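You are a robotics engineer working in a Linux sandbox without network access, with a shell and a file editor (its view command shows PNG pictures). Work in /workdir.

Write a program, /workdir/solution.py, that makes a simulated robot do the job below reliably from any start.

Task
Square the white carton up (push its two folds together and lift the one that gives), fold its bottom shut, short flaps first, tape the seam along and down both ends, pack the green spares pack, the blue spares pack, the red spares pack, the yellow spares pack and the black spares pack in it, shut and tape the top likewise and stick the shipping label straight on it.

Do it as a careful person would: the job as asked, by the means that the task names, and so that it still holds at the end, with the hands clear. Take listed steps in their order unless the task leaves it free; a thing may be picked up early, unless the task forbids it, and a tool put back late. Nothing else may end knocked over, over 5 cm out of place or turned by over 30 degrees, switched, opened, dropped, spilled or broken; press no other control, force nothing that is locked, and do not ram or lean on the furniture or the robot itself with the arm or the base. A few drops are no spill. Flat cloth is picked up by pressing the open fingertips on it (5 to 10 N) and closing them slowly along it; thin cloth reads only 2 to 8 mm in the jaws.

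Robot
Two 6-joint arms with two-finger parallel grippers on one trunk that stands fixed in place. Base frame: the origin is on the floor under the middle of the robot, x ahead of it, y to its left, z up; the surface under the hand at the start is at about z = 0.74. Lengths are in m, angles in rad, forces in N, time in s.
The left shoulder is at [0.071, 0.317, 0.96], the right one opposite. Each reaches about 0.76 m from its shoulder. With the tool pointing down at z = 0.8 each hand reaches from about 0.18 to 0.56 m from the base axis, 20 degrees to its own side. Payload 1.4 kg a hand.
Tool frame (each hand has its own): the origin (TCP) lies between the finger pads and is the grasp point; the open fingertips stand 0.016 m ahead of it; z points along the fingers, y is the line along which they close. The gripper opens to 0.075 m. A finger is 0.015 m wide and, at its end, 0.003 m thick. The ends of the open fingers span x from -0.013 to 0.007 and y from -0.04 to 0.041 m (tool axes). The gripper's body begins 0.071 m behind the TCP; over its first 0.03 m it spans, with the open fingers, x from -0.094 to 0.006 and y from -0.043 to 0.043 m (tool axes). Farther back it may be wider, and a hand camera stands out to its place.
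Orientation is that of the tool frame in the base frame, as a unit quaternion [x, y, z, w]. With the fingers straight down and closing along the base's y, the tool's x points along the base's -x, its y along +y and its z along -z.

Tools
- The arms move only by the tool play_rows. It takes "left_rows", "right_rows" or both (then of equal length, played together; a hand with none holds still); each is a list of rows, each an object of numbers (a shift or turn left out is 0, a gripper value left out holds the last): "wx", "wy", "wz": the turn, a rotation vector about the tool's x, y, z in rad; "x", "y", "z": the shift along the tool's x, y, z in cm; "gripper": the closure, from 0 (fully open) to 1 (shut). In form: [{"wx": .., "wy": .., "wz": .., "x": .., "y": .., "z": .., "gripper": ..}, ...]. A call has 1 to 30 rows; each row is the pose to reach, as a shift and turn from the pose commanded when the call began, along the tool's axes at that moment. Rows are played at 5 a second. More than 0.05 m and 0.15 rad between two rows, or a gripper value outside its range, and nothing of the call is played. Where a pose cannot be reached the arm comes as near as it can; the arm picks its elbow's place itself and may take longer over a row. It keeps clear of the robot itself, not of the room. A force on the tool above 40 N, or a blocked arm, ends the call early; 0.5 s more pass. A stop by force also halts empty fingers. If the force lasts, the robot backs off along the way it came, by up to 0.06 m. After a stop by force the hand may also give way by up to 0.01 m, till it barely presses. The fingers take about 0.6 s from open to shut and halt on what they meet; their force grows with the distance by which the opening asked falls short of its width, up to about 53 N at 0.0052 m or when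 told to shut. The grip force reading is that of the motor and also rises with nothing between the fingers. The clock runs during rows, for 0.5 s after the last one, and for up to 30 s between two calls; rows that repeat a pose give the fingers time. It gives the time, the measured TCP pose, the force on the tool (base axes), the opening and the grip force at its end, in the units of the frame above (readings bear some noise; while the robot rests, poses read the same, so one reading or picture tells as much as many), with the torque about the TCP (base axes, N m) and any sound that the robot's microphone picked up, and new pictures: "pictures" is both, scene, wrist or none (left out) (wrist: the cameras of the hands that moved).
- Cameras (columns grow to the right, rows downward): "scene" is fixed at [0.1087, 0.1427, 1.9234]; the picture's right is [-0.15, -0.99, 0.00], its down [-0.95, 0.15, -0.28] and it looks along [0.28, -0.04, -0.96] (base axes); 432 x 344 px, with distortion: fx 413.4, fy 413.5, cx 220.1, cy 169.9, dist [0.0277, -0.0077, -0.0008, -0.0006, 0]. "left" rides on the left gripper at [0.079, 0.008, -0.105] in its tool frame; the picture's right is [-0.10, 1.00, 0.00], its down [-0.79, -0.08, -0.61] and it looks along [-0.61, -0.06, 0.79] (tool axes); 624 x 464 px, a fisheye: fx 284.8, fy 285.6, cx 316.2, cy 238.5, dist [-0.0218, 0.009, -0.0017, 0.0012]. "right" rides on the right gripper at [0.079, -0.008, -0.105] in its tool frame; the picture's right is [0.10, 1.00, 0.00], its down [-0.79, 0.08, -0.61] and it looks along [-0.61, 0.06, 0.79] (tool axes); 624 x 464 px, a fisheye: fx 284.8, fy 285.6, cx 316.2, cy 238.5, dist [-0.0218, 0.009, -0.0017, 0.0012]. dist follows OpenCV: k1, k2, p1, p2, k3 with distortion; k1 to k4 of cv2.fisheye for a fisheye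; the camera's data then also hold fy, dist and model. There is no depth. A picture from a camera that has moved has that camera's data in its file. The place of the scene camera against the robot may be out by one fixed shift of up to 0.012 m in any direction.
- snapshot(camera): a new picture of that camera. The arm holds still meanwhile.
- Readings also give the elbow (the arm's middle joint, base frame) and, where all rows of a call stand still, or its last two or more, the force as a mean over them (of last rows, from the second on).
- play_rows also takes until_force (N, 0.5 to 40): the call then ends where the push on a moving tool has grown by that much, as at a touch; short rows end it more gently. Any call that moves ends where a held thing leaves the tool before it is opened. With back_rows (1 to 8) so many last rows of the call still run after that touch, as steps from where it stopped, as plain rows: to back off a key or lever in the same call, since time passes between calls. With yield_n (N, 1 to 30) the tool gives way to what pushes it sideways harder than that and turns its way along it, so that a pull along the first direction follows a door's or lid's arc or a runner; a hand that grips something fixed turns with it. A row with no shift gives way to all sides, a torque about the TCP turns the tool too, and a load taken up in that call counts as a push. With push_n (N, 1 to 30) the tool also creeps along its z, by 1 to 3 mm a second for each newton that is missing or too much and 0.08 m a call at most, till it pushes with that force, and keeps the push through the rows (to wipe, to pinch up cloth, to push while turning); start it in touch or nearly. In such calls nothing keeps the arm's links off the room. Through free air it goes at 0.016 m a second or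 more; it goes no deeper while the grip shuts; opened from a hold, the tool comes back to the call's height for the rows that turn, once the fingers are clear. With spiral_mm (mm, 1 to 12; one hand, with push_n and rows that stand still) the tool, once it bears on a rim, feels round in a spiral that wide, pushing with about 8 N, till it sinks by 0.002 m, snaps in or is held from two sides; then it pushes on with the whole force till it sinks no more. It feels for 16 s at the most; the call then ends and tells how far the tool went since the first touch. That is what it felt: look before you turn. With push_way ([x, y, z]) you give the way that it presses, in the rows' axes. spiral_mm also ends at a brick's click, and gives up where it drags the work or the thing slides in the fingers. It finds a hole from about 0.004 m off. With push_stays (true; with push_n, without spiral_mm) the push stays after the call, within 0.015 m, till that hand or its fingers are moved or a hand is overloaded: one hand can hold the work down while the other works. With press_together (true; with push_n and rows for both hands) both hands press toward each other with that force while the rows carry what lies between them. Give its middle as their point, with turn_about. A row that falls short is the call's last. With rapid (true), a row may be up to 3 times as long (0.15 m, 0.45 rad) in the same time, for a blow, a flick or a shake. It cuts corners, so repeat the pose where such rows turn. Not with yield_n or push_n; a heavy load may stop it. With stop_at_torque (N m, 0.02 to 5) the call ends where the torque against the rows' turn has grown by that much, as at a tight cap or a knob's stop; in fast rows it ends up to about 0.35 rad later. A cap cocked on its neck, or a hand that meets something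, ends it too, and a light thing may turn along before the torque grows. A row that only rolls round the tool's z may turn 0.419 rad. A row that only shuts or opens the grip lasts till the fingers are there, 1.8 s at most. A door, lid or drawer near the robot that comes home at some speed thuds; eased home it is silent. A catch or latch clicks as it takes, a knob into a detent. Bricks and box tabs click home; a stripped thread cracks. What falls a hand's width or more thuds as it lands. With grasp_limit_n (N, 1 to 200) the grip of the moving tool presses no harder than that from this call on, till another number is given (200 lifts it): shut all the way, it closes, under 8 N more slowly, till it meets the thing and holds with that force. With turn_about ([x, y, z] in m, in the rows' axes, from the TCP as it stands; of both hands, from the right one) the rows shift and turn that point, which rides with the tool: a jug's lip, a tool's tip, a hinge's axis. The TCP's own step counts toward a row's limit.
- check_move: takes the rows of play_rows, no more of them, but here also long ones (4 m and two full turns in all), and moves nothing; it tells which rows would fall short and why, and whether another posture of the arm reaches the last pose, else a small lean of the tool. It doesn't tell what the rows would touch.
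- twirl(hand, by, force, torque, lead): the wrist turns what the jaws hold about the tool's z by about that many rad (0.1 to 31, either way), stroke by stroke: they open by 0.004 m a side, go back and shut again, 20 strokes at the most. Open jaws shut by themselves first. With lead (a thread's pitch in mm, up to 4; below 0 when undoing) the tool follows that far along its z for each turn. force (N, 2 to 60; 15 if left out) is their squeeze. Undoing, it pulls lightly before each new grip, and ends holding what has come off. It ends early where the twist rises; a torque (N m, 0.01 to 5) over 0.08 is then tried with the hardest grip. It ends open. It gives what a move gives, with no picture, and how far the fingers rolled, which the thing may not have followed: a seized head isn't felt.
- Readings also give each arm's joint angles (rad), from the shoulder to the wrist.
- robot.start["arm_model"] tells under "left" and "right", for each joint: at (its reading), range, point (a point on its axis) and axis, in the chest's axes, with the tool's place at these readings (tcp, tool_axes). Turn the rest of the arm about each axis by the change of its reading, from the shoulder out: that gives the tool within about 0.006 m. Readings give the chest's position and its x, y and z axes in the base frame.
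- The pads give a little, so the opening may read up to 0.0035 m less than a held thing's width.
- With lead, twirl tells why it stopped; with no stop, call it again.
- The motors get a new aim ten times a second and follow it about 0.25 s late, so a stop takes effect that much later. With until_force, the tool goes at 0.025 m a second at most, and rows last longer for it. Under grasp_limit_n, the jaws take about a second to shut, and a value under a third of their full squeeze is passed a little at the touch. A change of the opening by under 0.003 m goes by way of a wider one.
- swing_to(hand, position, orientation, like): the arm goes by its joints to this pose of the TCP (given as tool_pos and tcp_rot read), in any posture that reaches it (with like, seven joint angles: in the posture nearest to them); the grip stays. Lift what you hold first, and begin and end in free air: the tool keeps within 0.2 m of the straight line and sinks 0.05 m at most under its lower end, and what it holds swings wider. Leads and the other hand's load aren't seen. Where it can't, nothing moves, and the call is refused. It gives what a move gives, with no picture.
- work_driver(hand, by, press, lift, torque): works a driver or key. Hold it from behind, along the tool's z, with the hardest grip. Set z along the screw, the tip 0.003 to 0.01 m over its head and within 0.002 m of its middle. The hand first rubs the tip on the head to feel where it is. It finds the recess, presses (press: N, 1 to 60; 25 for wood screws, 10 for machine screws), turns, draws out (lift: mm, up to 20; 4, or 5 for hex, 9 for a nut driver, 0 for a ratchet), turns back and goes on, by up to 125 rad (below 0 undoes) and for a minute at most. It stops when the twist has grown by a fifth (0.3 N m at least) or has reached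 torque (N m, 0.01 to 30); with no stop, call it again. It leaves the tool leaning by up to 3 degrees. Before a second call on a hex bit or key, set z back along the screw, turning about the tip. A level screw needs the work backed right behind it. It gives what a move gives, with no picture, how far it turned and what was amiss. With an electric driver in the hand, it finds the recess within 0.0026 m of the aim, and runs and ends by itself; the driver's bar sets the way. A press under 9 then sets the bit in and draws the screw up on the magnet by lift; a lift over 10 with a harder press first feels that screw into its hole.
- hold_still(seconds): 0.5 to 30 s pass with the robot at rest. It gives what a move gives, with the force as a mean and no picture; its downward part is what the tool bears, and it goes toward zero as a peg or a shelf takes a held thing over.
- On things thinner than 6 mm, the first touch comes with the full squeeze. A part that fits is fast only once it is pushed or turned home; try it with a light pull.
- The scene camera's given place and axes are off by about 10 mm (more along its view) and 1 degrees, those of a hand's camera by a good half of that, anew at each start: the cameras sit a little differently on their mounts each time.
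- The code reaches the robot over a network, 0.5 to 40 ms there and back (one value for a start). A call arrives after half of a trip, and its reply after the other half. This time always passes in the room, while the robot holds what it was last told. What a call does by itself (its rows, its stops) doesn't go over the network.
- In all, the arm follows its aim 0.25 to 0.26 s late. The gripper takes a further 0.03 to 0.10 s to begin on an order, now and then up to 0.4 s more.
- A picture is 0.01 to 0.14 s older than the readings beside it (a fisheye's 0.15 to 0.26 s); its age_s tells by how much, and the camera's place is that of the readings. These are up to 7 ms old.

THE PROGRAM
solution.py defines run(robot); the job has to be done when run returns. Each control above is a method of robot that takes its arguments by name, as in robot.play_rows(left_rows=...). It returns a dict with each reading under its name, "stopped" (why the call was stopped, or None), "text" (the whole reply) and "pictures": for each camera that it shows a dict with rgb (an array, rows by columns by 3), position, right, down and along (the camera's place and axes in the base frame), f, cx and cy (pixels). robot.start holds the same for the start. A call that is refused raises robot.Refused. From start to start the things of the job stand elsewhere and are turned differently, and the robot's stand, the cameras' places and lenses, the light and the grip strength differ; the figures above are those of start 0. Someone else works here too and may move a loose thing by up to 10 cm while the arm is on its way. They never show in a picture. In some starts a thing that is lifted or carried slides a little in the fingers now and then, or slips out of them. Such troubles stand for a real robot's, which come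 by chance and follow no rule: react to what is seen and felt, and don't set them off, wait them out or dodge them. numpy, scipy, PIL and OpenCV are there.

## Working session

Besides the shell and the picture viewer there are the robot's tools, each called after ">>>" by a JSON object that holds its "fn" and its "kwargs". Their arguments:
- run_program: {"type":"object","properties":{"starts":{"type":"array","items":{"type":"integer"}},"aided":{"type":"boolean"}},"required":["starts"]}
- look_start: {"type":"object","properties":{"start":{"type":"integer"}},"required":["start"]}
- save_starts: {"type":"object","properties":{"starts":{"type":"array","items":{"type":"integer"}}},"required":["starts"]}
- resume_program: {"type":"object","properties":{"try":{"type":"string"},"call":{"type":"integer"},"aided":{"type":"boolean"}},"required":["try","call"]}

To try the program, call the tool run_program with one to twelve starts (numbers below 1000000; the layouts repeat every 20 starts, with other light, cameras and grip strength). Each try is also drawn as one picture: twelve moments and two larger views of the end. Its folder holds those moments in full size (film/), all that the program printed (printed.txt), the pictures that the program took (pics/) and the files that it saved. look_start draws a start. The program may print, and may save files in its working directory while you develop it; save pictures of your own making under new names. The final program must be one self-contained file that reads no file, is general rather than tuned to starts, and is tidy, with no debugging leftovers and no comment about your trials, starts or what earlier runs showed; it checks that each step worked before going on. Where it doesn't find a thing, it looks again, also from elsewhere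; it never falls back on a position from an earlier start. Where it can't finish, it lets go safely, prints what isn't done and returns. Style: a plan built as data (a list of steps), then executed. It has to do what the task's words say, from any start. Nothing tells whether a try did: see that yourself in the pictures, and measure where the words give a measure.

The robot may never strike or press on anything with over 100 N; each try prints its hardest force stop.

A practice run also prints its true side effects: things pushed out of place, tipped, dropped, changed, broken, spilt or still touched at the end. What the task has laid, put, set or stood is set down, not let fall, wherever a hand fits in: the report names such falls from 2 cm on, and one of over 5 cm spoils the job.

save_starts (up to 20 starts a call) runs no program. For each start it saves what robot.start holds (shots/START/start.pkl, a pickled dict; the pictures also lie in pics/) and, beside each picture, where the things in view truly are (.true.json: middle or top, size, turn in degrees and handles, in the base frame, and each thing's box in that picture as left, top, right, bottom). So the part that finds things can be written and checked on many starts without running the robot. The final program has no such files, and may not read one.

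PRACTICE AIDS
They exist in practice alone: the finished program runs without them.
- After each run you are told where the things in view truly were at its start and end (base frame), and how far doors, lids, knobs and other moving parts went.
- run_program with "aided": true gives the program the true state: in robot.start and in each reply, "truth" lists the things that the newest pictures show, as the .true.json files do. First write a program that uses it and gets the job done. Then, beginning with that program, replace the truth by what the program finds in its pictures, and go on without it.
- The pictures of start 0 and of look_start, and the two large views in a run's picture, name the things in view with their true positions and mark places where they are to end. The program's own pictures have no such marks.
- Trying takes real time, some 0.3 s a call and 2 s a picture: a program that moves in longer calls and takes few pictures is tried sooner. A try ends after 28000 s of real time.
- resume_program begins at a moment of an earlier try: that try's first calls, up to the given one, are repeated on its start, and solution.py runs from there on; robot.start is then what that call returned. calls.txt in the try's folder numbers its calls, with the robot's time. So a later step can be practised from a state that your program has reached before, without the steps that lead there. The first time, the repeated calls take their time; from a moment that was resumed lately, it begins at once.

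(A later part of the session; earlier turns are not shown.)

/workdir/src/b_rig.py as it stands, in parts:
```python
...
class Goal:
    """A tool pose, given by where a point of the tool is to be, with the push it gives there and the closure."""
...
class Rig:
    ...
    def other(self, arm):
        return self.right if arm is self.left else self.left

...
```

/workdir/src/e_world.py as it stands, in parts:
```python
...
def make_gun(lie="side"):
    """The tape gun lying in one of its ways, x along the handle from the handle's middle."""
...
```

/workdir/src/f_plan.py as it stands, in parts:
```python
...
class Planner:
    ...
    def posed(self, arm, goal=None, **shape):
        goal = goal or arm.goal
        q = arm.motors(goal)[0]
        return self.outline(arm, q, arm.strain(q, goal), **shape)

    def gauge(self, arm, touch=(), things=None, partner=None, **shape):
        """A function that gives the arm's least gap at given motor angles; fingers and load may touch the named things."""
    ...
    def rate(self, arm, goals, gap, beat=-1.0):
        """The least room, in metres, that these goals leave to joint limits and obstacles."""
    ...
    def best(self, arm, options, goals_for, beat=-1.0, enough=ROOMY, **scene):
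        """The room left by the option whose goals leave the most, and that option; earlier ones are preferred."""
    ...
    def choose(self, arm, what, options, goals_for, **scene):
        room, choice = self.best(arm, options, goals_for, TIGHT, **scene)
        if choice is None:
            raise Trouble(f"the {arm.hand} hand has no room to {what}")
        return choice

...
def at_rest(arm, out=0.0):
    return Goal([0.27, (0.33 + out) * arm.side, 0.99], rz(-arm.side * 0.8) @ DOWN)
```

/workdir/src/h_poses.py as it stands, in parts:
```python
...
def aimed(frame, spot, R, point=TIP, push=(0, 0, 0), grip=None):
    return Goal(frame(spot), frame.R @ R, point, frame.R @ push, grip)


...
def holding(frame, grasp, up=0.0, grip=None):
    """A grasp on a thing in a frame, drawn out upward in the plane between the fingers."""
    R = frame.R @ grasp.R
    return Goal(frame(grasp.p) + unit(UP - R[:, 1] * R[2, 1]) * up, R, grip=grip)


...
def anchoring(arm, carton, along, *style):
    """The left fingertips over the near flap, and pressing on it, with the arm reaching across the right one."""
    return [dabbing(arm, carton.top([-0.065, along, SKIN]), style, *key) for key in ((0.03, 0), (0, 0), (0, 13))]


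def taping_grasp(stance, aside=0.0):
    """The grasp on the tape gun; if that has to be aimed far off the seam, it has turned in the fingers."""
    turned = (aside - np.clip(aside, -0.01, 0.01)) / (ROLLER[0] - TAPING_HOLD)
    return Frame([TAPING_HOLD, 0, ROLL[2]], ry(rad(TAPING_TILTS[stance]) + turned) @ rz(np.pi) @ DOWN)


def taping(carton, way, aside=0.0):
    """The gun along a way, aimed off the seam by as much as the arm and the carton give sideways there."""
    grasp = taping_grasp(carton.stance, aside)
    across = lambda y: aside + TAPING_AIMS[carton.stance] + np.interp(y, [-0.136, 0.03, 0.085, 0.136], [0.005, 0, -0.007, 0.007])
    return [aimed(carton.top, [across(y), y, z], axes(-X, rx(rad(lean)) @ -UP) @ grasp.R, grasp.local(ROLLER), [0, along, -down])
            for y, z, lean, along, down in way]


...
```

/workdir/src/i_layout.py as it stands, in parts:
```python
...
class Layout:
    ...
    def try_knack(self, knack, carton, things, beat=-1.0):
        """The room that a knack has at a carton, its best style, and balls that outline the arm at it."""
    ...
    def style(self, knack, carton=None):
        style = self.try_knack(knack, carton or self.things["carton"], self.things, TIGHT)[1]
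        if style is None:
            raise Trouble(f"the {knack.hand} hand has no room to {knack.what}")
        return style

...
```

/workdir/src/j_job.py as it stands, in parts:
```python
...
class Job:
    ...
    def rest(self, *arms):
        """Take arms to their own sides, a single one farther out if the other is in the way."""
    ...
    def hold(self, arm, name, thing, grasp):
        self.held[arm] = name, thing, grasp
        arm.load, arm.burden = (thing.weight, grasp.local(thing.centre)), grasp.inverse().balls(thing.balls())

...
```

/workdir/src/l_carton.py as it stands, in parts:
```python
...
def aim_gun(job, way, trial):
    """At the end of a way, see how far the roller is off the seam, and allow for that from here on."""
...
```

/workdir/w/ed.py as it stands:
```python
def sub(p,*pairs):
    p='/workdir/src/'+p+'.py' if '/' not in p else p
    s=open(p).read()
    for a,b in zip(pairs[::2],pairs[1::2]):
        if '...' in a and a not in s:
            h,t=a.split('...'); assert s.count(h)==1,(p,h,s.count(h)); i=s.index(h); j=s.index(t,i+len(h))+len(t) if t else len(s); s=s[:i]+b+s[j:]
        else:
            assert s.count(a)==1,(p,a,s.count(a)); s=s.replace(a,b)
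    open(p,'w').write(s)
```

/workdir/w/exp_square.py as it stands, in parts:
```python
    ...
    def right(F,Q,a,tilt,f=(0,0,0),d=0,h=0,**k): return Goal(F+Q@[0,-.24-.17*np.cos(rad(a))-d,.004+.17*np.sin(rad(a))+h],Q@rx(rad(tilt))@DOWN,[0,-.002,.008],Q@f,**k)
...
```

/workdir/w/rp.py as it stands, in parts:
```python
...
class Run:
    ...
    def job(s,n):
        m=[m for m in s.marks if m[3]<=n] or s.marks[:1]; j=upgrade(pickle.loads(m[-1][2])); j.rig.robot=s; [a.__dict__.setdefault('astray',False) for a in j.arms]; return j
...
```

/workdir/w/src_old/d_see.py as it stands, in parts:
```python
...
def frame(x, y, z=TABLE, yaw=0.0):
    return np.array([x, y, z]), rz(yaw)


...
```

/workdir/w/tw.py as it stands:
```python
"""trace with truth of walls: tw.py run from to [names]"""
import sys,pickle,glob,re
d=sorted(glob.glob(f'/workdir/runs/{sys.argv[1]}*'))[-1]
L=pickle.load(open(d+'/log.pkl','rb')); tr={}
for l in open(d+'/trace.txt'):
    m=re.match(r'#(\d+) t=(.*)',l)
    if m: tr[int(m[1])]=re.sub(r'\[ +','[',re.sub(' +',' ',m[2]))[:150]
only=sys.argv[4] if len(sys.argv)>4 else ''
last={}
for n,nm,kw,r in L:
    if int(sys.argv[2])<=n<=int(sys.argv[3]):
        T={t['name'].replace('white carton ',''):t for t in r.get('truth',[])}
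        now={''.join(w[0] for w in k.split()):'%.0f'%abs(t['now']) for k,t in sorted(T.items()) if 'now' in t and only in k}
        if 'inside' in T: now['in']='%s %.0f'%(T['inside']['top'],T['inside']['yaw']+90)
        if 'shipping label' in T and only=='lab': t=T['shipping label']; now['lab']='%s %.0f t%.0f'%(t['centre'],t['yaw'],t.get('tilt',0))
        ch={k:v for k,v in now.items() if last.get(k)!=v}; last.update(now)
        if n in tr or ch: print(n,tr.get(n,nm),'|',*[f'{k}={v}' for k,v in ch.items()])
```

```bash
cd /workdir/w; cat > t1.py <<'E'
from rp import *
for name,n in (('115_start128',227),('111_start116',320),('115_start119',209),('115_start127',243),('115_start130',499),('115_start120',471)):
  R=Run(name); j=R.job(n); c=j.carton; print(name,c.stance,c.frame.p[:2],'%.1f'%np.degrees(c.frame.yaw))
  for aside in (0,-0.018):
    k=cp.copy(ANCHOR); k.beside=lambda carton: taping(carton, TAPE_ON[-1:] + TAPE_DOWN,aside)
    a=j.layout.try_knack(k,c,j.things)[:2]; k.enough=ROOMY; b=j.layout.try_knack(k,c,j.things)[:2]
    k.styles=list(product((-0.01,-0.04,0.025,-0.07),(27,35,19,42),(10,22,-3,35),(-50,-25,-75,-100,0))); d=j.layout.try_knack(k,c,j.things)[:2]
    print('  ',aside,*['%.3f %s'%x for x in (a,b,d)])
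E
python t1.py
```

```text
115_start128 on flaps [ 0.472 -0.076] 4.1
   0 0.012 (-0.01, 31, 10, -75) 0.012 (-0.01, 31, 10, -75) 0.010 (-0.01, 35, 10, -50)
   -0.018 0.006 (0.025, 27, 22, -75) 0.006 (0.025, 27, 22, -75) 0.005 (-0.01, 35, 10, -50)
111_start116 on flaps [ 0.452 -0.102] 0.2
   0 0.010 (-0.01, 35, -3, -25) 0.010 (-0.01, 35, -3, -25) 0.010 (-0.01, 35, -3, -25)
   -0.018 0.009 (0.025, 31, 10, -25) 0.009 (0.025, 31, 10, -25) 0.006 (-0.01, 27, 10, -100)
115_start119 on flaps [ 0.448 -0.055] 3.0
   0 0.012 (-0.01, 27, 10, -50) 0.012 (-0.01, 27, 10, -50) 0.012 (-0.01, 27, 10, -50)
   -0.018 0.013 (0.025, 31, 10, -25) 0.013 (0.025, 31, 10, -25) 0.010 (-0.01, 35, 10, -50)
115_start127 on flaps [ 0.453 -0.1  ] 0.3
   0 0.013 (-0.01, 27, -3, -25) 0.013 (-0.01, 27, -3, -25) 0.013 (-0.01, 27, -3, -25)
   -0.018 0.012 (-0.01, 35, -3, -25) 0.012 (-0.01, 35, -3, -25) 0.012 (-0.01, 35, -3, -25)
115_start130 upright [ 0.47  -0.078] 1.8
   0 0.025 (-0.01, 27, -3, -25) 0.025 (-0.01, 27, -3, -25) 0.025 (-0.01, 27, -3, -25)
   -0.018 0.018 (-0.01, 27, -3, -25) 0.021 (-0.04, 35, -3, -25) 0.021 (-0.04, 35, -3, -25)
115_start120 upright [ 0.49  -0.108] -0.1
   0 0.016 (-0.01, 35, -3, -25) 0.016 (-0.01, 35, -3, -25) 0.016 (-0.01, 35, -3, -25)
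   -0.018 0.015 (-0.01, 35, -3, -25) 0.015 (-0.01, 35, -3, -25) 0.015 (-0.01, 35, -3, -25)
```

```bash
cd /workdir/w; cat > t1.py <<'E'
from rp import *
from scipy.optimize import minimize
for name,n in (('115_start128',227),('111_start116',320),('115_start119',209)):
  R=Run(name); j=R.job(n); c=j.carton; print(name,c.stance,c.frame.p[:2],'%.1f'%np.degrees(c.frame.yaw))
  for aside in (0,-0.018):
    sh=TAPE[c.stance].shape; P=[j.planner.posed(j.right,g,**sh) for g in taping(c, TAPE_ON[-1:] + TAPE_DOWN,aside)]; N=len(P[0]); partner=np.vstack(P)
    gap=j.planner.gauge(j.left,['carton'],partner=partner,width=0)
    def keys(s): return ANCHOR.keys(j.left,c,s[0]/1000,*s[1:])
    def room(s): return j.planner.rate(j.left,keys(s),gap)
    def tell(s):
        o=''
        for g in keys(s):
            A=j.planner.posed(j.left,g,width=0); d=np.linalg.norm(A[:,None,:3]-partner[:,:3],axis=2)-A[:,3:]-partner[:,3]; m=d.min(1)
            o+=' |'+' '.join('%d-%d@%d:%.0f'%(i,np.argmin(d[i])%N,np.argmin(d[i])//N,m[i]*1000) for i in np.argsort(m)[:2])
        print('  ',aside,np.round(s),'%.3f'%room(s),o)
    s=j.layout.style(ANCHOR); s=np.array([s[0]*1000,*s[1:]]); tell(s)
    rng=np.random.default_rng(0); C=sorted(rng.uniform([-100,0,-30,-110],[80,70,45,110],(500,4)),key=room)[-2:]
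    for s in C: tell(minimize(lambda s:-room(s),s,method='Nelder-Mead',options=dict(maxfev=80,initial_simplex=np.r_[[s],s+np.diag([15,5,8,20])])).x)
E
time python t1.py
```

```text
115_start128 on flaps [ 0.472 -0.076] 4.1
   0 [-10.  31.  10. -75.] 0.012  |37-66@0:21 49-66@0:24 |7-13@3:16 10-10@3:18 |9-10@3:12 10-10@3:12 |9-10@3:12 10-10@3:12
   0 [ -6.  28.  11. -77.] 0.015  |37-66@0:22 4-13@3:23 |37-66@0:19 7-13@3:19 |4-13@3:16 9-10@3:16 |7-13@3:15 4-13@3:15
   0 [ 22.  29.  13. -34.] 0.019  |4-13@3:25 58-9@7:30 |12-6@7:21 11-6@7:23 |11-6@7:19 9-10@3:19 |49-66@0:19 9-10@3:19
   -0.018 [-10.  31.  10. -75.] 0.003  |37-66@0:9 49-66@0:10 |49-66@0:6 37-66@0:7 |4-13@3:4 37-66@0:7 |4-13@3:3 49-64@0:5
   -0.018 [-15.  31.  11. -91.] 0.008  |37-66@0:9 49-66@0:12 |7-13@3:13 4-13@3:14 |9-10@3:8 4-13@3:9 |9-10@3:8 4-13@3:8
   -0.018 [  2.  33.  17. -57.] 0.010  |4-13@3:18 12-6@6:22 |12-6@7:12 11-6@7:14 |11-6@7:10 9-10@3:10 |9-10@3:10 4-13@3:10
111_start116 on flaps [ 0.452 -0.102] 0.2
   0 [-10.  35.  -3. -25.] 0.010  |58-9@7:21 4-13@3:21 |9-10@3:18 4-13@3:20 |9-10@3:11 4-13@3:15 |9-10@3:10 4-13@3:14
   0 [  6.  30.   4. -31.] 0.015  |4-13@3:20 58-9@7:21 |11-6@7:19 4-13@3:20 |9-10@3:15 11-6@7:15 |9-10@3:15 4-13@3:15
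   0 [  8.  30.   4. -31.] 0.015  |58-9@7:19 4-13@3:21 |11-6@7:19 4-13@3:20 |9-10@3:15 11-6@7:16 |9-10@3:15 4-13@3:15
   -0.018 [-10.  35.  -3. -25.] -0.002  |4-13@3:5 3-13@2:23 |4-13@3:3 9-10@3:20 |4-13@3:-2 9-10@3:14 |4-13@3:-2 9-10@3:14
   -0.018 [  5.  33.   6. -34.] 0.010  |4-13@3:17 11-6@7:28 |4-13@3:15 11-6@7:17 |9-10@3:10 4-13@3:11 |49-66@0:10 9-10@3:10
   -0.018 [  -8.   25.   12. -102.] 0.009  |24-66@0:10 48-66@0:13 |48-66@0:10 11-6@7:12 |9-10@3:9 4-13@3:9 |4-13@3:9 9-10@3:9
115_start119 on flaps [ 0.448 -0.055] 3.0
   0 [-10.  27.  10. -50.] 0.012  |58-5@7:14 4-13@3:17 |4-13@3:16 12-6@6:22 |4-13@3:12 11-6@6:21 |4-13@3:12 11-6@7:21
   0 [ 10.  28.   9. -38.] 0.020  |58-6@7:25 4-13@3:27 |12-6@6:24 4-13@3:25 |4-13@3:21 12-6@7:21 |4-13@3:20 58-9@7:21
   0 [ -2.  31.   5. -39.] 0.022  |58-6@7:28 4-13@3:29 |12-6@7:25 7-13@3:25 |12-6@7:22 4-13@3:22 |4-13@3:22 7-13@3:22
   -0.018 [-10.  27.  10. -50.] -0.004  |4-13@3:2 3-13@2:11 |4-13@3:1 3-13@2:10 |4-13@3:-3 3-13@2:7 |4-13@3:-4 3-13@2:6
   -0.018 [-10.  38.  -0. -11.] 0.016  |4-13@3:24 7-13@3:28 |7-13@3:19 12-6@7:19 |10-10@3:16 4-13@3:16 |4-13@3:16 10-10@3:16
   -0.018 [-20.  29.  10. -99.] 0.015  |37-66@0:17 24-66@0:19 |12-6@7:17 7-13@3:19 |4-13@3:15 10-10@3:15 |4-13@3:15 49-46@0:15
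real	0m32.944s
user	0m30.731s
sys	0m2.371s
```

```bash
cd /workdir/w; cat > e1.py <<'E'
from ed import sub
sub('l_carton','''    along, *style = job.layout.style(ANCHOR)
    over, *anchor = anchoring(left, carton, along, *style)
    job.tape_aside,''','''    job.tape_aside,''','''    aim_gun(job, TAPE_UP, trial)
''','''    aim_gun(job, TAPE_UP, trial)
    along, *style = anchor_style(job)
    over, *anchor = anchoring(left, carton, along, *style)
''','''def roll(job''','''def anchor_style(job):
    """The way of holding the carton down that leaves most room for the right arm, as the gun is now aimed."""
    swept = np.vstack([job.planner.posed(job.right, goal) for goal in taping(job.carton, TAPE_ON[-1:] + TAPE_DOWN, job.tape_aside)])
    styles, keys = ANCHOR.styles, lambda *style: ANCHOR.keys(job.left, job.carton, *style)
    for step in (1, 0.7, 0.4, 0):
        style = job.planner.choose(job.left, ANCHOR.what, styles, keys, touch=["carton"], partner=swept, width=0)
        styles = style + step * np.array(list(product((0, 1, -1), repeat=4))) * [0.014, 3, 6, 16]
    return style


def roll(job''')
sub('b_body','BASE.box([0.09, 0.09, 1.5], [-0.05, 0, 0.75])','BASE.box([0.12, 0.12, 1.5], [-0.05, 0, 0.75])')
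sub('j_job','''    def rest(self, *arms):
        """Take arms to their own sides, a single one farther out if the other is in the way."""
        goals = {arm: at_rest(arm) for arm in arms if not np.allclose(arm.goal.p, at_rest(arm).p)}
        if len(goals) == 1:
            arm, = goals
            goals[arm] = at_rest(arm, *self.planner.best(arm, zip((0, 0.1, 0.2)), lambda out: [at_rest(arm, out)], enough=0.02)[1])
        if goals:
            self.go(goals)
''','''    def rest(self, *arms, **scene):
        """Take arms to their own sides, a single one farther out or up if the other is in the way."""
        goals = {arm: at_rest(arm) for arm in arms}
        if len(arms) == 1:
            arm, = arms
            spot = self.planner.best(arm, product((0, 0.12), (0, 0.1, 0.2)), lambda *spot: [at_rest(arm, *spot)], enough=0.02, **scene)[1]
            goals[arm] = at_rest(arm, *spot)
        self.go({arm: goal for arm, goal in goals.items() if not np.allclose(arm.goal.p, goal.p)})
''','''                self.rest(self.rig.other(arm))
                self.take(arm, name, grasp)
''','''                self.make_way(arm, grasp, self.things[name].frame, frame)
                self.take(arm, name, grasp)
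''','''            self.rest(self.rig.other(arm))
            self.put(arm)
''','''            self.make_way(arm, grasp, thing.frame)
            self.put(arm)
''','for arm in list(self.held):','for arm, (_, thing, grasp) in list(self.held.items()):','''    def take(self''','''    def make_way(self, arm, grasp, *frames):
        """Rest the other arm well clear of where this one is to take or leave a thing."""
        swept = np.vstack([self.planner.posed(arm, holding(frame, grasp, up)) for frame in frames for up in (0, HOVER)]) + [0, 0, 0, 0.03]
        self.rest(self.rig.other(arm), partner=np.r_[swept, self.planner.posed(arm)])

    def take(self''')
sub('f_plan','''def at_rest(arm, out=0.0):
    return Goal([0.27, (0.33 + out) * arm.side, 0.99],''','''def at_rest(arm, up=0.0, out=0.0):
    return Goal([0.27, (0.33 + out) * arm.side, 0.99 + up],''')
E
python e1.py; grep -n "at_rest" ../src/*.py *.py | grep -v "^t1\|^e1" | cut -c1-140; cat > t1.py <<'E'
from rp import *
for name,n in (('115_start128',227),('111_start116',320),('115_start119',209),('115_start120',471)):
  R=Run(name); j=R.job(n); c=j.carton
  for aside in (0,-0.018):
    j.tape_aside=aside; j.hold(j.right,'gun',make_gun(),taping_grasp(c.stance,aside)); j.right.width=.022; t=time.time(); s=anchor_style(j); t=time.time()-t
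    swept = np.vstack([j.planner.posed(j.right, goal) for goal in taping(c, TAPE_ON[-1:] + TAPE_DOWN, aside)])
    print(name,aside,s,'%.1fs'%t,'%.3f'%j.planner.rate(j.left,ANCHOR.keys(j.left,c,*s),j.planner.gauge(j.left,['carton'],partner=swept,width=0)))
  j.right.burden=NOTHING
  print([round(j.planner.rate(j.right,[at_rest(j.right,u,o)],j.planner.gauge(j.right,partner=())),3) for u in (0,.06,.12) for o in (0,.1,.2)])
E
python t1.py; python tw.py 115_start115 112 124 zzz | cut -c1-170; python tw.py 115_start125 354 465 zzz | cut -c1-120
```

```text
../src/f_plan.py:176:def at_rest(arm, up=0.0, out=0.0):
../src/j_job.py:31:        goals = {arm: at_rest(arm) for arm in arms}
../src/j_job.py:34:            spot = self.planner.best(arm, product((0, 0.12), (0, 0.1, 0.2)), lambda *spot: [at_rest(arm, *spot)], enough=
../src/j_job.py:35:            goals[arm] = at_rest(arm, *spot)
e2.py:49:'''        goals = {arm: at_rest(arm) for arm in arms if not np.allclose(arm.goal.p, at_rest(arm).p)}
e2.py:52:        goals = {arm: at_rest(arm) for arm in arms if not np.allclose(arm.goal.p, at_rest(arm).p)}
e2.py:55:            goals[arm] = at_rest(arm, *self.planner.best(arm, zip((0, 0.1, 0.2)), lambda out: [at_rest(arm, out)], enough=0.02)[1])
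e2.py:58:sub('f_plan','''def at_rest(arm):
e2.py:59:    return Goal([0.27, 0.33 * arm.side, 0.99]''','''def at_rest(arm, out=0.0):
115_start128 0 [  0.025  28.     16.    -41.   ] 1.6s 0.014
115_start128 -0.018 [  0.025  29.1    22.    -63.8  ] 1.5s 0.008
[0.025, np.float64(0.016), np.float64(-0.084), np.float64(-0.004), np.float64(-0.003), np.float64(-0.084), np.float64(-0.041), np.float64(-0.04), np.float64(-0.084)]
111_start116 0 [ -0.   27.   10.  -63.8] 1.2s 0.010
111_start116 -0.018 [  0.025  31.     10.    -25.   ] 1.2s 0.009
[0.025, np.float64(0.019), np.float64(-0.081), np.float64(-0.01), np.float64(-0.01), np.float64(-0.081), np.float64(-0.048), np.float64(-0.049), np.float64(-0.081)]
115_start119 0 [  0.025  19.     17.8   -75.   ] 1.1s 0.013
115_start119 -0.018 [  0.025  31.     10.    -25.   ] 1.1s 0.014
[0.025, 0.025, np.float64(-0.033), np.float64(-0.001), np.float64(0.001), np.float64(-0.033), np.float64(-0.038), np.float64(-0.037), np.float64(-0.042)]
115_start120 0 [-0.  32.9 -4.8 -9. ] 1.2s 0.017
115_start120 -0.018 [  0.01  32.9   -1.2  -13.8 ] 1.1s 0.018
[0.025, 0.025, np.float64(-0.033), np.float64(0.0), np.float64(0.002), np.float64(-0.033), np.float64(-0.037), np.float64(-0.036), np.float64(-0.041)]
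112 221 square_up:86 L e[-1 0 1] F[0 0 2] w0.0 m0.14 R e[2 1 1] F[-4 -1 2] w45.5 m0.84  | in=[0.366, 0.299, 0.828] -2
116 224 back_up:22 L e[0 2 -3] F[-3 -1 11] w0.0 m0.25 R e[0 0 -1] F[-3 -3 2] w45.5 m0.87  |
117 225 back_up:26 L e[-1 0 0] F[4 4 5] w0.0 m0.25  |
118 226 square_up:88 R e[0 0 0] F[-3 -2 2] w21.5 m0.87  |
119 230 squeeze:33 L e[3 12 -8] F[-4 4 0] w0.0 m0.13 R e[2 -3 -1] F[-4 -12 4] w24.3 m0.69  | in=[0.367, 0.324, 0.84] -2
120 235 squeeze:33 L e[0 0 0] F[-3 2 2] w0.0 m0.64 R e[0 0 0] F[3 -7 3] w24.0 m0.82 stopped in row 23 (left hand): the force on the tool passed its limit  | in=[0.386, 0.
121 swing_to | in=[0.387, 0.177, 0.843] -2
122 swing_to | in=[0.387, 0.179, 0.844] -2
123 238 let_go:130 L e[0 -2 2] F[-4 0 4] w8.0 m0.64 R e[0 -2 -1] F[1 -1 0] w32.5 m0.82  | in=[0.386, 0.165, 0.838] -2
124 241 let_go:131 L e[-1 0 0] F[1 0 -2] w8.0 m0.28 R e[1 -1 -1] F[0 0 -2] w32.5 m0.45  | in=[0.387, 0.171, 0.828] -1
354 680 take:68 L e[-1 -1 0] F[-7 -2 0] w63.8 m0.17  | in=[0.444, 0.084, 0.748] -1
357 683 take:70 L e[-2 -2 1] F[-1 0 2] w63.8 m0.17  |
358 685 take:72 L e[-1 0 1] F[0 0 3] w39.6 m0.17  |
359 686 take:75 L e[-1 0 -4] F[1 -1 -5] w39.6 m0.17  |
361 692 stow:251 R e[-2 2 -3] F[0 0 1] w59.8 m0.17  |
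365 698 rest:36 R e[1 2 0] F[0 -1 -2] w59.8 m0.19  |
367 704 stow:254 L e[-3 2 -2] F[5 -1 -1] w39.6 m0.11  |
368 708 stow:256 L e[-9 0 13] F[-6 13 33] w39.6 m0.14  |
369 711 stow:265 L e[0 -1 1] F[0 1 -5] w39.6 m0.11  |
371 718 put:91 L e[-1 -1 -1] F[-5 -1 -2] w39.6 m0.17  |
372 719 put:93 L e[-3 -1 1] F[2 0 4] w39.6 m0.17  |
373 721 put:96 L e[-1 0 0] F[-8 -2 0] w63.6 m0.17  |
374 722 put:97 L e[2 2 -1] F[1 -1 -2] w63.6 m0.17  |
375 724 rest:36 L e[0 0 3] F[2 0 1] w63.6 m0.20  |
376 728 is_stowed:230 L e[-3 1 -1] F[-2 1 0] w74.6 m0.30  |
379 730 is_stowed:230 L e[0 1 0] F[-2 0 1] w74.6 m0.30  |
382 732 is_stowed:230 L e[0 1 0] F[-1 0 0] w74.6 m0.30  |
386 740 take:68 L e[-1 0 1] F[-7 -3 0] w63.6 m0.14  |
389 743 take:70 L e[-2 1 2] F[0 0 2] w63.6 m0.18  |
390 744 take:72 L e[-1 2 1] F[-4 -2 1] w0.0 m0.18  |
391 745 let_go:130 L e[0 3 1] F[1 0 0] w7.9 m0.18  |
392 747 let_go:131 L e[0 1 -1] F[0 0 -2] w7.9 m0.15  |
393 750 rest:36 L e[2 -2 -1] F[0 1 1] w7.9 m0.20  |
394 754 is_stowed:230 L e[-4 -1 -2] F[-1 1 1] w74.9 m0.30  |
397 756 is_stowed:230 L e[0 -1 -1] F[0 1 1] w74.9 m0.30  |
400 758 is_stowed:230 L e[0 -1 -1] F[0 0 1] w74.9 m0.30  |
404 765 take:68 L e[-1 1 0] F[-7 -3 -1] w64.1 m0.16  |
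408 774 take:69 L e[-1 -3 -2] F[3 2 -1] w74.9 m0.24  |
412 782 rest:36 L e[2 -1 0] F[0 0 -2] w74.9 m0.20  |
413 786 is_stowed:230 L e[-4 -1 -1] F[-3 0 0] w74.9 m0.30  |
416 788 is_stowed:230 L e[-1 0 0] F[-4 1 -1] w74.9 m0.30  |
419 790 is_stowed:230 L e[-1 0 0] F[-3 0 0] w74.9 m0.30  |
423 797 take:68 L e[-2 2 -1] F[-6 -2 -1] w64.1 m0.12  |
426 800 take:70 L e[-1 -1 1] F[0 0 2] w64.1 m0.16  |
427 802 take:72 L e[1 0 -1] F[-7 -2 1] w39.6 m0.16  |
428 803 take:75 L e[1 0 -4] F[1 1 -4] w39.6 m0.16  |
430 808 stow:251 R e[-1 1 -2] F[0 -1 2] w59.8 m0.18  |
434 814 rest:36 R e[-1 1 1] F[0 0 -1] w59.8 m0.19  |
436 822 stow:254 L e[-3 -1 -2] F[5 -3 0] w39.6 m0.07  |
437 826 stow:256 L e[-4 1 -1] F[0 2 0] w39.6 m0.08  |
438 827 stow:263 L e[-1 -1 -1] F[1 -1 1] w47.8 m0.08  |
439 830 stow:265 L e[5 -2 1] F[-5 3 -1] w47.8 m0.07  |
440 832 take:68 L e[-6 -1 0] F[2 1 0] w59.8 m0.49  |
443 836 take:70 L e[0 0 0] F[-2 1 5] w59.5 m0.38 stopped in row 6 (left hand): the force on the tool passed its limit at
445 838 let_go:130 L e[-1 -1 0] F[-4 0 8] w67.4 m0.38  |
446 840 let_go:131 L e[2 -1 0] F[0 0 -2] w67.7 m0.48  |
448 844 rest:36 L e[2 -2 0] F[0 0 -1] w67.7 m0.20 R e[-1 0 -1] F[2 0 1] w59.8 m0.19  |
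449 847 take:68 L e[-7 1 -3] F[1 -1 0] w59.8 m0.50  |
452 850 take:70 L e[-5 0 1] F[-5 0 15] w59.5 m0.38  |
453 851 take:72 L e[-3 1 0] F[-4 0 12] w34.1 m0.38  |
454 852 take:75 L e[5 2 1] F[0 0 -3] w34.1 m0.42  |
456 858 stow:251 R e[-3 1 -2] F[0 0 2] w59.8 m0.18  |
460 864 rest:36 R e[2 3 -1] F[0 0 -2] w59.8 m0.19  |
461 870 stow:254 L e[4 -1 6] F[-5 3 -2] w34.1 m0.47  |
462 873 stow:256 L e[-1 1 1] F[0 0 1] w34.1 m0.91  |
463 875 stow:263 L e[0 -1 0] F[0 0 1] w43.9 m0.91  |
464 877 stow:265 L e[5 -4 4] F[-3 2 -2] w43.9 m0.47  |
465 880 shift:175 L e[-3 2 -2] F[3 0 1] w49.0 m1.03 R e[-3 -2 -2] F[-2 -2 -1] w48.7 m0.83  |
```

```bash
cd /workdir; ls src w; wc -l src/*.py; cat src/j_job.py
```

```text
src:
__pycache__
a_base.py
b_body.py
b_rig.py
c_cam.py
d_see.py
dev.py
dev2.py
e_world.py
f_plan.py
g_eyes.py
h_poses.py
i_layout.py
j_job.py
k_table.py
l_carton.py
m_label.py
n_run.py

w:
__pycache__
a.png
all.png
anc.py
anc2.py
anc3.py
anc4.py
anc5.py
anc6.py
anc7.py
anc8.py
b.png
body.py
build.py
c.png
c.py
cal.py
cal0.pkl
cal12.pkl
cal19.pkl
cal2.py
cal3.py
cal4.py
cal5.py
cal7.pkl
calb0.pkl
calb12.pkl
calb19.pkl
calb7.pkl
common.py
cv.py
dry.py
dry2.out
dry2.py
dry3.py
e.py
e1.py
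e2.py
e3.py
e4.py
e5.py
ed.py
errors.pkl
ex.py
exp_aim.py
exp_body.py
exp_drop.py
exp_inhand.py
exp_label.py
exp_long.py
exp_meet.py
exp_square.py
exp_turn.py
fitarm.py
fitarm2.py
fitarm3.py
fitarm4.py
fitcases.py
gb.py
gb2.py
gb3.py
gr.py
gun.py
inh.py
ins.py
ins2.py
ins3.py
k.py
k49.py
lay.py
layouts.pkl
lg.py
m.py
meet.pkl
meet.py
meet2.py
mkfit.py
mklay.py
off.py
ortho.py
pics.py
pics2.py
q.py
rg.py
rg2.py
ro.py
ro2.py
ro3.py
rol.py
rol2.py
rooms.py
rows.py
rp.py
s0.png
sag.py
sf.py
sh.py
sh2.py
sh3.py
show.py
slips.py
sol_dev.py
src_old
src_old2
st.py
sv.py
sv2.py
t.py
t1.py
tab.py
tp.py
tr.py
tw.py
u.py
unroll.py
   105 src/a_base.py
    79 src/b_body.py
   205 src/b_rig.py
    29 src/c_cam.py
   181 src/d_see.py
    61 src/dev.py
    76 src/dev2.py
   235 src/e_world.py
   177 src/f_plan.py
   209 src/g_eyes.py
   195 src/h_poses.py
   174 src/i_layout.py
   140 src/j_job.py
   286 src/k_table.py
   372 src/l_carton.py
    67 src/m_label.py
    52 src/n_run.py
  2643 total
from g_eyes import *
from i_layout import *

HOVER, LIFT = 0.075, 0.035


class Job:
    """What the steps work with: the arms, the eyes, what is known of the table, and picking and placing."""

    def __init__(self, robot):
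        self.rig, self.things = Rig(robot), {}
        self.left, self.right = self.arms = self.rig.arms
        self.planner = Planner(self.rig, self.things)
        self.eyes, self.layout = Eyes(self.planner), Layout(self.planner)
        self.held, self.fallen, self.stowed, self.blocked, self.tape_runs = {}, set(), {}, [], []
        self.first_views, self.gun_home, self.gun_place, self.label_hold = [], None, None, None
        self.retrying, self.gun_doubted, self.overbend, self.tape_aside = False, False, 129, 0

    @property
    def carton(self):
        return self.things["carton"]

    def move(self, goals, **pace):
        self.rig.move(goals, **pace)

    def go(self, goals, **scene):
        self.planner.go(goals, **scene)

    def rest(self, *arms, **scene):
        """Take arms to their own sides, a single one farther out or up if the other is in the way."""
        goals = {arm: at_rest(arm) for arm in arms}
        if len(arms) == 1:
            arm, = arms
            spot = self.planner.best(arm, product((0, 0.12), (0, 0.1, 0.2)), lambda *spot: [at_rest(arm, *spot)], enough=0.02, **scene)[1]
            goals[arm] = at_rest(arm, *spot)
        self.go({arm: goal for arm, goal in goals.items() if not np.allclose(arm.goal.p, goal.p)})

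    def reached(self, within, *arms):
        return all(np.linalg.norm(arm.where(arm.goal.point) - arm.goal.spot) < within for arm in arms)

    def check_reached(self, what, within, *arms):
        if not self.reached(within, *arms):
            raise Trouble(what)

    def above_goal(self, arm):
        return (arm.where(arm.goal.point) - arm.goal.spot)[2]

    def check_down(self, what, within, arm):
        if self.above_goal(arm) > within:
            raise Trouble(what)

    def check_grip(self, arm, name, width):
        if abs(arm.width + 0.001 - width) > 0.005:
            raise Trouble(f"the {name} is not in the {arm.hand} hand")

    def holds_label(self):
        return self.label_hold is not None and self.right.width < 0.001

    def usable(self, arm, name, frame, grasps, room=0.008, **more):
        """The grasps in which the hand can take or leave a thing at a place, with any more things about."""
        thing = self.things[name]
        others = {other: self.things[other] for other in self.things if other != name}
        gap = self.planner.gauge(arm, [name], {**others, **more}, (), width=min(thing.width + 0.024, JAWS))
        return (grasp for grasp in grasps if self.planner.rate(arm, [holding(frame, grasp, up) for up in np.linspace(0, HOVER, 4)], gap, room) > room)

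    def make_way(self, arm, grasp, *frames):
        """Rest the other arm well clear of where this one is to take or leave a thing."""
        swept = np.vstack([self.planner.posed(arm, holding(frame, grasp, up)) for frame in frames for up in (0, HOVER)]) + [0, 0, 0, 0.03]
        self.rest(self.rig.other(arm), partner=np.r_[swept, self.planner.posed(arm)])

    def take(self, arm, name, grasp):
        thing = self.things[name]
        self.go({arm: holding(thing.frame, grasp, HOVER, closure_for(thing.width + 0.024))})
        self.eyes.confirm(arm, name)
        self.move({arm: [holding(thing.frame, grasp, up) for up in (LIFT, 0)]}, speed=0.08)
        self.check_down(f"the {arm.hand} hand has not got down round the {name}", 0.009, arm)
        self.rig.grip(1, arm)
        self.check_grip(arm, name, thing.width)
        self.hold(arm, name, self.things.pop(name), grasp)
        self.move({arm: holding(thing.frame, grasp, LIFT)}, speed=0.08)
        self.check_grip(arm, name, thing.width)

    def hold(self, arm, name, thing, grasp):
        self.held[arm] = name, thing, grasp
        arm.load, arm.burden = (thing.weight, grasp.local(thing.centre)), grasp.inverse().balls(thing.balls())

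    def part_with(self, arm, frame):
        name, thing, _ = self.held.pop(arm)
        self.things[name], thing.frame = thing, frame
        arm.load, arm.burden = None, NOTHING

    def put(self, arm, frame=None):
        """Set down what the hand holds, at a place or where it was taken; if it has slid in the fingers, it lands early."""
        name, thing, grasp = self.held[arm]
        frame = frame or thing.frame
        self.go({arm: holding(frame, grasp, LIFT)}, speed=0.16)
        with suppress(Trouble):
            self.move({arm: holding(frame, grasp)}, speed=0.025, until_force=25)
        self.check_grip(arm, name, thing.width)
        self.part_with(arm, frame)
        self.rig.grip(closure_for(thing.width + 0.024), arm)
        self.move({arm: holding(frame, grasp, HOVER)}, speed=0.1)

    def carry(self, arm, name, places, grasps, room=0.008):
        """Carry a thing to the first of these places that can be reached with it; tells whether there is one."""
        grasps = list(self.usable(arm, name, self.things[name].frame, grasps, room))
        for frame in places if grasps else ():
            for grasp in self.usable(arm, name, frame, grasps):
                self.make_way(arm, grasp, self.things[name].frame, frame)
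                self.take(arm, name, grasp)
                self.put(arm, frame)
                return True
        return False

    def eased(self, arm):
        """The hand where it is, without its push and a little more open; straight up from there if it bears down hard."""
        return Goal(*arm.pose()).but(UP * 0.045 * (arm.goal.push[2] < -15), grip=1 if len(arm.burden) else closure_for(arm.width + 0.008))

    def way_out(self, arm):
        ways = [UP * 0.04 * up - arm.goal.R[:, 2] * 0.04 * back + Y * 0.04 * arm.side * out for up, back, out in product((1, 0), repeat=3)]
        return arm.goal.but(*self.planner.best(arm, zip(ways), lambda way: [arm.goal.but(way)])[1])

    def let_go(self):
        """Back off whatever the hands touch, set down what they hold, except for the sticky label, and go to rest."""
        for arm in self.arms:
            if arm in self.held and abs(arm.width - self.held[arm][1].width) > 0.006:
                (name, _, grasp), (p, R) = self.held[arm], arm.pose()
                fallen = Frame(p, R @ grasp.R.T).then(-grasp.p)
                self.part_with(arm, standing(*fallen.p[:2], fallen.yaw))
                self.fallen.add(name)
        if self.label_hold and not self.holds_label():
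            self.right.burden, self.label_hold = NOTHING, None
        touching = [arm for arm in self.arms if arm not in self.held and self.planner.gauge(arm)(arm.q) < 0.01]
        if touching:
            self.move({arm: self.eased(arm) for arm in touching}, speed=0.05, rest=2)
            self.move({arm: self.way_out(arm) for arm in touching}, speed=0.05)
        for arm, (_, thing, grasp) in list(self.held.items()):
            self.make_way(arm, grasp, thing.frame)
            self.put(arm)
        self.rest(*self.arms)
```

```bash
cd /workdir; cat src/f_plan.py
```

```text
from b_rig import *
from e_world import *
from scipy.sparse.csgraph import dijkstra

LEVER = np.array([0.45, 0.45, 0.35, 0.25, 0.2, 0.12])
ROOMY, TIGHT = 0.025, -0.008
BENT_ELBOW = np.array([0, 0, 0.35, 0, 0, 0])
EASING = 0.05, 0.035, 0.022, 0.012, 0.005
UPPER_ARM, FINGERS, PALM_END = slice(8), slice(15, 35), 47


class Planner:
    """Finds poses and ways that are within reach and clear of the robot and of the things on the table."""

    def __init__(self, rig, things):
        self.rig, self.things = rig, things
        self.dice = np.random.default_rng(0)

    def outline(self, arm, q, strain=0.0, width=None, burden=None):
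        """Balls that outline an arm, its hand and its load, and last the palm where the robot itself reckons it to be."""
        tool = np.r_[hand_balls(arm.width if width is None else width), arm.burden if burden is None else burden]
        limbs, palm = arm_balls(arm.hand, q + strain)
        return np.r_[limbs, Frame(*arm.pose(q)).balls(tool), palm]

    def posed(self, arm, goal=None, **shape):
        goal = goal or arm.goal
        q = arm.motors(goal)[0]
        return self.outline(arm, q, arm.strain(q, goal), **shape)

    def gauge(self, arm, touch=(), things=None, partner=None, **shape):
        """A function that gives the arm's least gap at given motor angles; fingers and load may touch the named things."""
        things = self.things if things is None else things
        hard = np.array(TRUNK + [box for name, thing in things.items() if name not in touch for box in thing.boxes()])
        soft = np.array([box for name in touch if name in things for box in things[name].boxes()])
        if partner is None:
            partner = self.posed(self.rig.other(arm))

        def gap(q, strain=0.0):
            whole = self.outline(arm, q, strain, **shape)
            balls = whole[:-len(PALM)]
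            body = np.delete(balls[:PALM_END], FINGERS, 0)[2:]
            above = balls[:, 2] - balls[:, 3] - TABLE
            least = min(box_gaps(balls[2:], hard).min(), above.min() + (ROOMY if touch else 0), above[FINGERS.stop:PALM_END].min(),
                        ball_gaps(balls[FINGERS.start:], balls[UPPER_ARM]).min() + 0.01, *(0.25 * np.linalg.norm((q - bad) * LEVER) for bad in arm.refused))
            if len(soft):
                least = min(least, box_gaps(body, soft).min())
            return min(least, ball_gaps(whole, partner).min()) if len(partner) else least
        return gap

    def rate(self, arm, goals, gap, beat=-1.0):
        """The least room, in metres, that these goals leave to joint limits and obstacles."""
        least, angles = ROOMY, []
        for goal in goals:
            q, margin = arm.motors(goal)
            least = min(least, 0.15 * margin)
            if least <= beat:
                return least
            angles.append(q)
        for q, goal in zip(angles, goals):
            least = min(least, gap(q, arm.strain(q, goal) if goal.push.any() else 0.0))
            if least <= beat:
                break
        return least

    def best(self, arm, options, goals_for, beat=-1.0, enough=ROOMY, **scene):
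        """The room left by the option whose goals leave the most, and that option; earlier ones are preferred."""
        gap, choice = self.gauge(arm, **scene), None
        for option in options:
            room = self.rate(arm, goals_for(*option), gap, beat + 0.001)
            if room > beat + 0.001:
                beat, choice = room, option
                if room >= enough - 0.001:
                    break
        return beat, choice

    def choose(self, arm, what, options, goals_for, **scene):
        room, choice = self.best(arm, options, goals_for, TIGHT, **scene)
        if choice is None:
            raise Trouble(f"the {arm.hand} hand has no room to {what}")
        return choice

    def over_table(self, arm, q):
        """How far a carried thing is inside the part of the table on which it would stay if it fell."""
        if not arm.load:
            return ROOMY
        spot = self.things["table"].frame.local(Frame(*arm.pose(q))(arm.load[1]))
        return np.min(HALF_TABLE - np.abs(spot[:2])) - 0.06

    def route(self, arm, goal, **scene):
        """Goals that take the arm by its joints to a goal, round whatever is in the way and gently into a tight place."""
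        clear = self.gauge(arm, width=max(arm.width, opening(goal.grip)) if goal.grip is not None else None, **scene)
        gap = lambda q: np.array([clear(q), self.over_table(arm, q)])
        ends = np.array([arm.motors(arm.goal)[0], arm.motors(goal)[0]])
        slack = np.array([gap(q) for q in ends])

        def free(q):
            wanted = slack + 10 * (room - 0.007) * np.linalg.norm((ends - q) * LEVER, axis=1, keepdims=True)
            return np.all(gap(q) > np.minimum(room, wanted.min(0)) - [0.004, 0.004 + 3 * (ROOMY - room)])

        def passable(a, b):
            steps = np.linspace(a, b, 3 + int(np.linalg.norm((b - a) * LEVER) / 0.02))[1:-1]
            return all(map(free, steps[self.dice.permutation(len(steps))]))

        nodes, verdicts = list(ends), {}
        for count, room in ((0, ROOMY), (40, ROOMY), (80, ROOMY), (80, 0.018), (120, 0.012), (160, 0.008)):
            verdicts = {leg: True for leg in verdicts if verdicts[leg]}
            for scatter in self.dice.choice([0, 0.03, 0.03], count):
                end = (arm.goal, goal)[self.dice.integers(2)]
                shift = UP * self.dice.uniform(0, 0.2) - end.R[:, 2] * self.dice.uniform(0, 3 * scatter) + self.dice.normal(0, scatter, 3)
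                q = arm.motors(end.but(shift))[0]
                q = q + self.dice.integers(2) * (self.dice.random(6) * (ends[self.dice.integers(2)] - q) + self.dice.normal(0, count / 300, 6))
                q = np.clip(q, Q_LOW + 0.08 + BENT_ELBOW, Q_HIGH - 0.08)
                if free(q) and np.allclose(arm.motors(Goal(*arm.pose(q)))[0], q):
                    nodes.append(q)
            cost = np.linalg.norm((np.array(nodes)[:, None] - nodes) * LEVER, axis=2) + 0.02
            while True:
                for (i, j), verdict in verdicts.items():
                    cost[i, j] = cost[j, i] = cost[i, j] * verdict
                before = dijkstra(cost, indices=1, return_predecessors=True)[1]
                if before[0] < 0:
                    break
                path = [0]
                while path[-1] != 1:
                    leg = tuple(sorted((path[-1], before[path[-1]])))
                    if leg not in verdicts:
                        verdicts[leg] = passable(nodes[leg[0]], nodes[leg[1]])
                    if not verdicts[leg]:
                        break
                    path.append(before[path[-1]])
                else:
                    last = nodes[path[-2]] - ends[1]
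                    length = np.linalg.norm(last * LEVER)
                    easing = [ends[1] + last * rest / length for rest in EASING if rest < length and slack[1, 0] < 0.018]
                    return [Goal(*arm.pose(q)) for q in [nodes[k] for k in path[1:-1]] + easing] + [goal]
        raise Trouble(f"the {arm.hand} hand finds no clear way to {goal.spot.round(3)}")

    def go(self, goals, rest=0, speed=0.22, **scene):
        """Take the arms to their goals through free air: together if that is clear, else one after the other."""
        pace = dict(speed=speed, spin=0.72, by_joints=True, rest=rest)
        if len(goals) == 2:
            ways = {arm: self.route(arm, goal, partner=(), **scene) for arm, goal in goals.items()}
            legs = max(map(len, ways.values()))
            tracks = []
            for arm, way in ways.items():
                angles = [arm.motors(goal)[0] for goal in [arm.goal] + way + way[-1:] * (legs - len(way))]
                tracks.append([self.outline(arm, q) for a, b in zip(angles, angles[1:]) for q in np.linspace(a, b, 16)])
            gaps = [ball_gaps(*pair).min() for pair in zip(*tracks)]
            if min(gaps) > min(ROOMY, gaps[0], gaps[-1]) - 0.002:
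                return self.rig.move(ways, **pace)
            if ball_gaps(tracks[0][-1], tracks[1][0]).min() < ball_gaps(tracks[0][0], tracks[1][-1]).min():
                goals = dict(reversed(goals.items()))
        for arm, goal in goals.items():
            self.rig.move({arm: self.route(arm, goal, **scene)}, **pace)

    def viewpoint(self, arm, target, distance, slope, swing, roll=0):
        """The goal that has the hand's camera look at a target, which shows a little above the fingers."""
        x, y = (target - arm_base(arm.hand))[:2]
        sight = rz(np.arctan2(y, x) - arm.side * rad(swing)) @ ry(rad(slope)) @ axes(X, -Y) @ rz(arm.side * rad(roll))
        return Goal(target - sight[:, 2] * distance, sight @ rx(-0.25) @ arm.eye[1].T, arm.eye[0])

    def varied_views(self, arm, target, count):
        """Clear viewpoints that differ as much as may be in the joints, in an order that is short to travel."""
        gap = self.gauge(arm)
        goals = [self.viewpoint(arm, target, *option) for option in product((0.34, 0.42), (42, 55, 70), (-30, 0, 30, 60), (-80, -40, 0, 40, 80))]
        goals = [goal for goal in goals if self.rate(arm, [goal], gap, 0.02) > 0.02]
        angles = np.array([arm.motors(goal)[0] for goal in [arm.goal] + goals]) * [1, 1, 1, 1, 1.3, 0.8]
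        apart = np.linalg.norm(angles[:, None] - angles, axis=2)
        chosen, tour = [0], [0]
        while len(chosen) <= count:
            chosen.append(np.argmax(apart[chosen].min(0)))
        while len(tour) < len(set(chosen)):
            tour.append(min(set(chosen) - set(tour), key=apart[tour[-1]].__getitem__))
        return [goals[k - 1] for k in tour[1:]]


def at_rest(arm, up=0.0, out=0.0):
    return Goal([0.27, (0.33 + out) * arm.side, 0.99 + up], rz(-arm.side * 0.8) @ DOWN)
```

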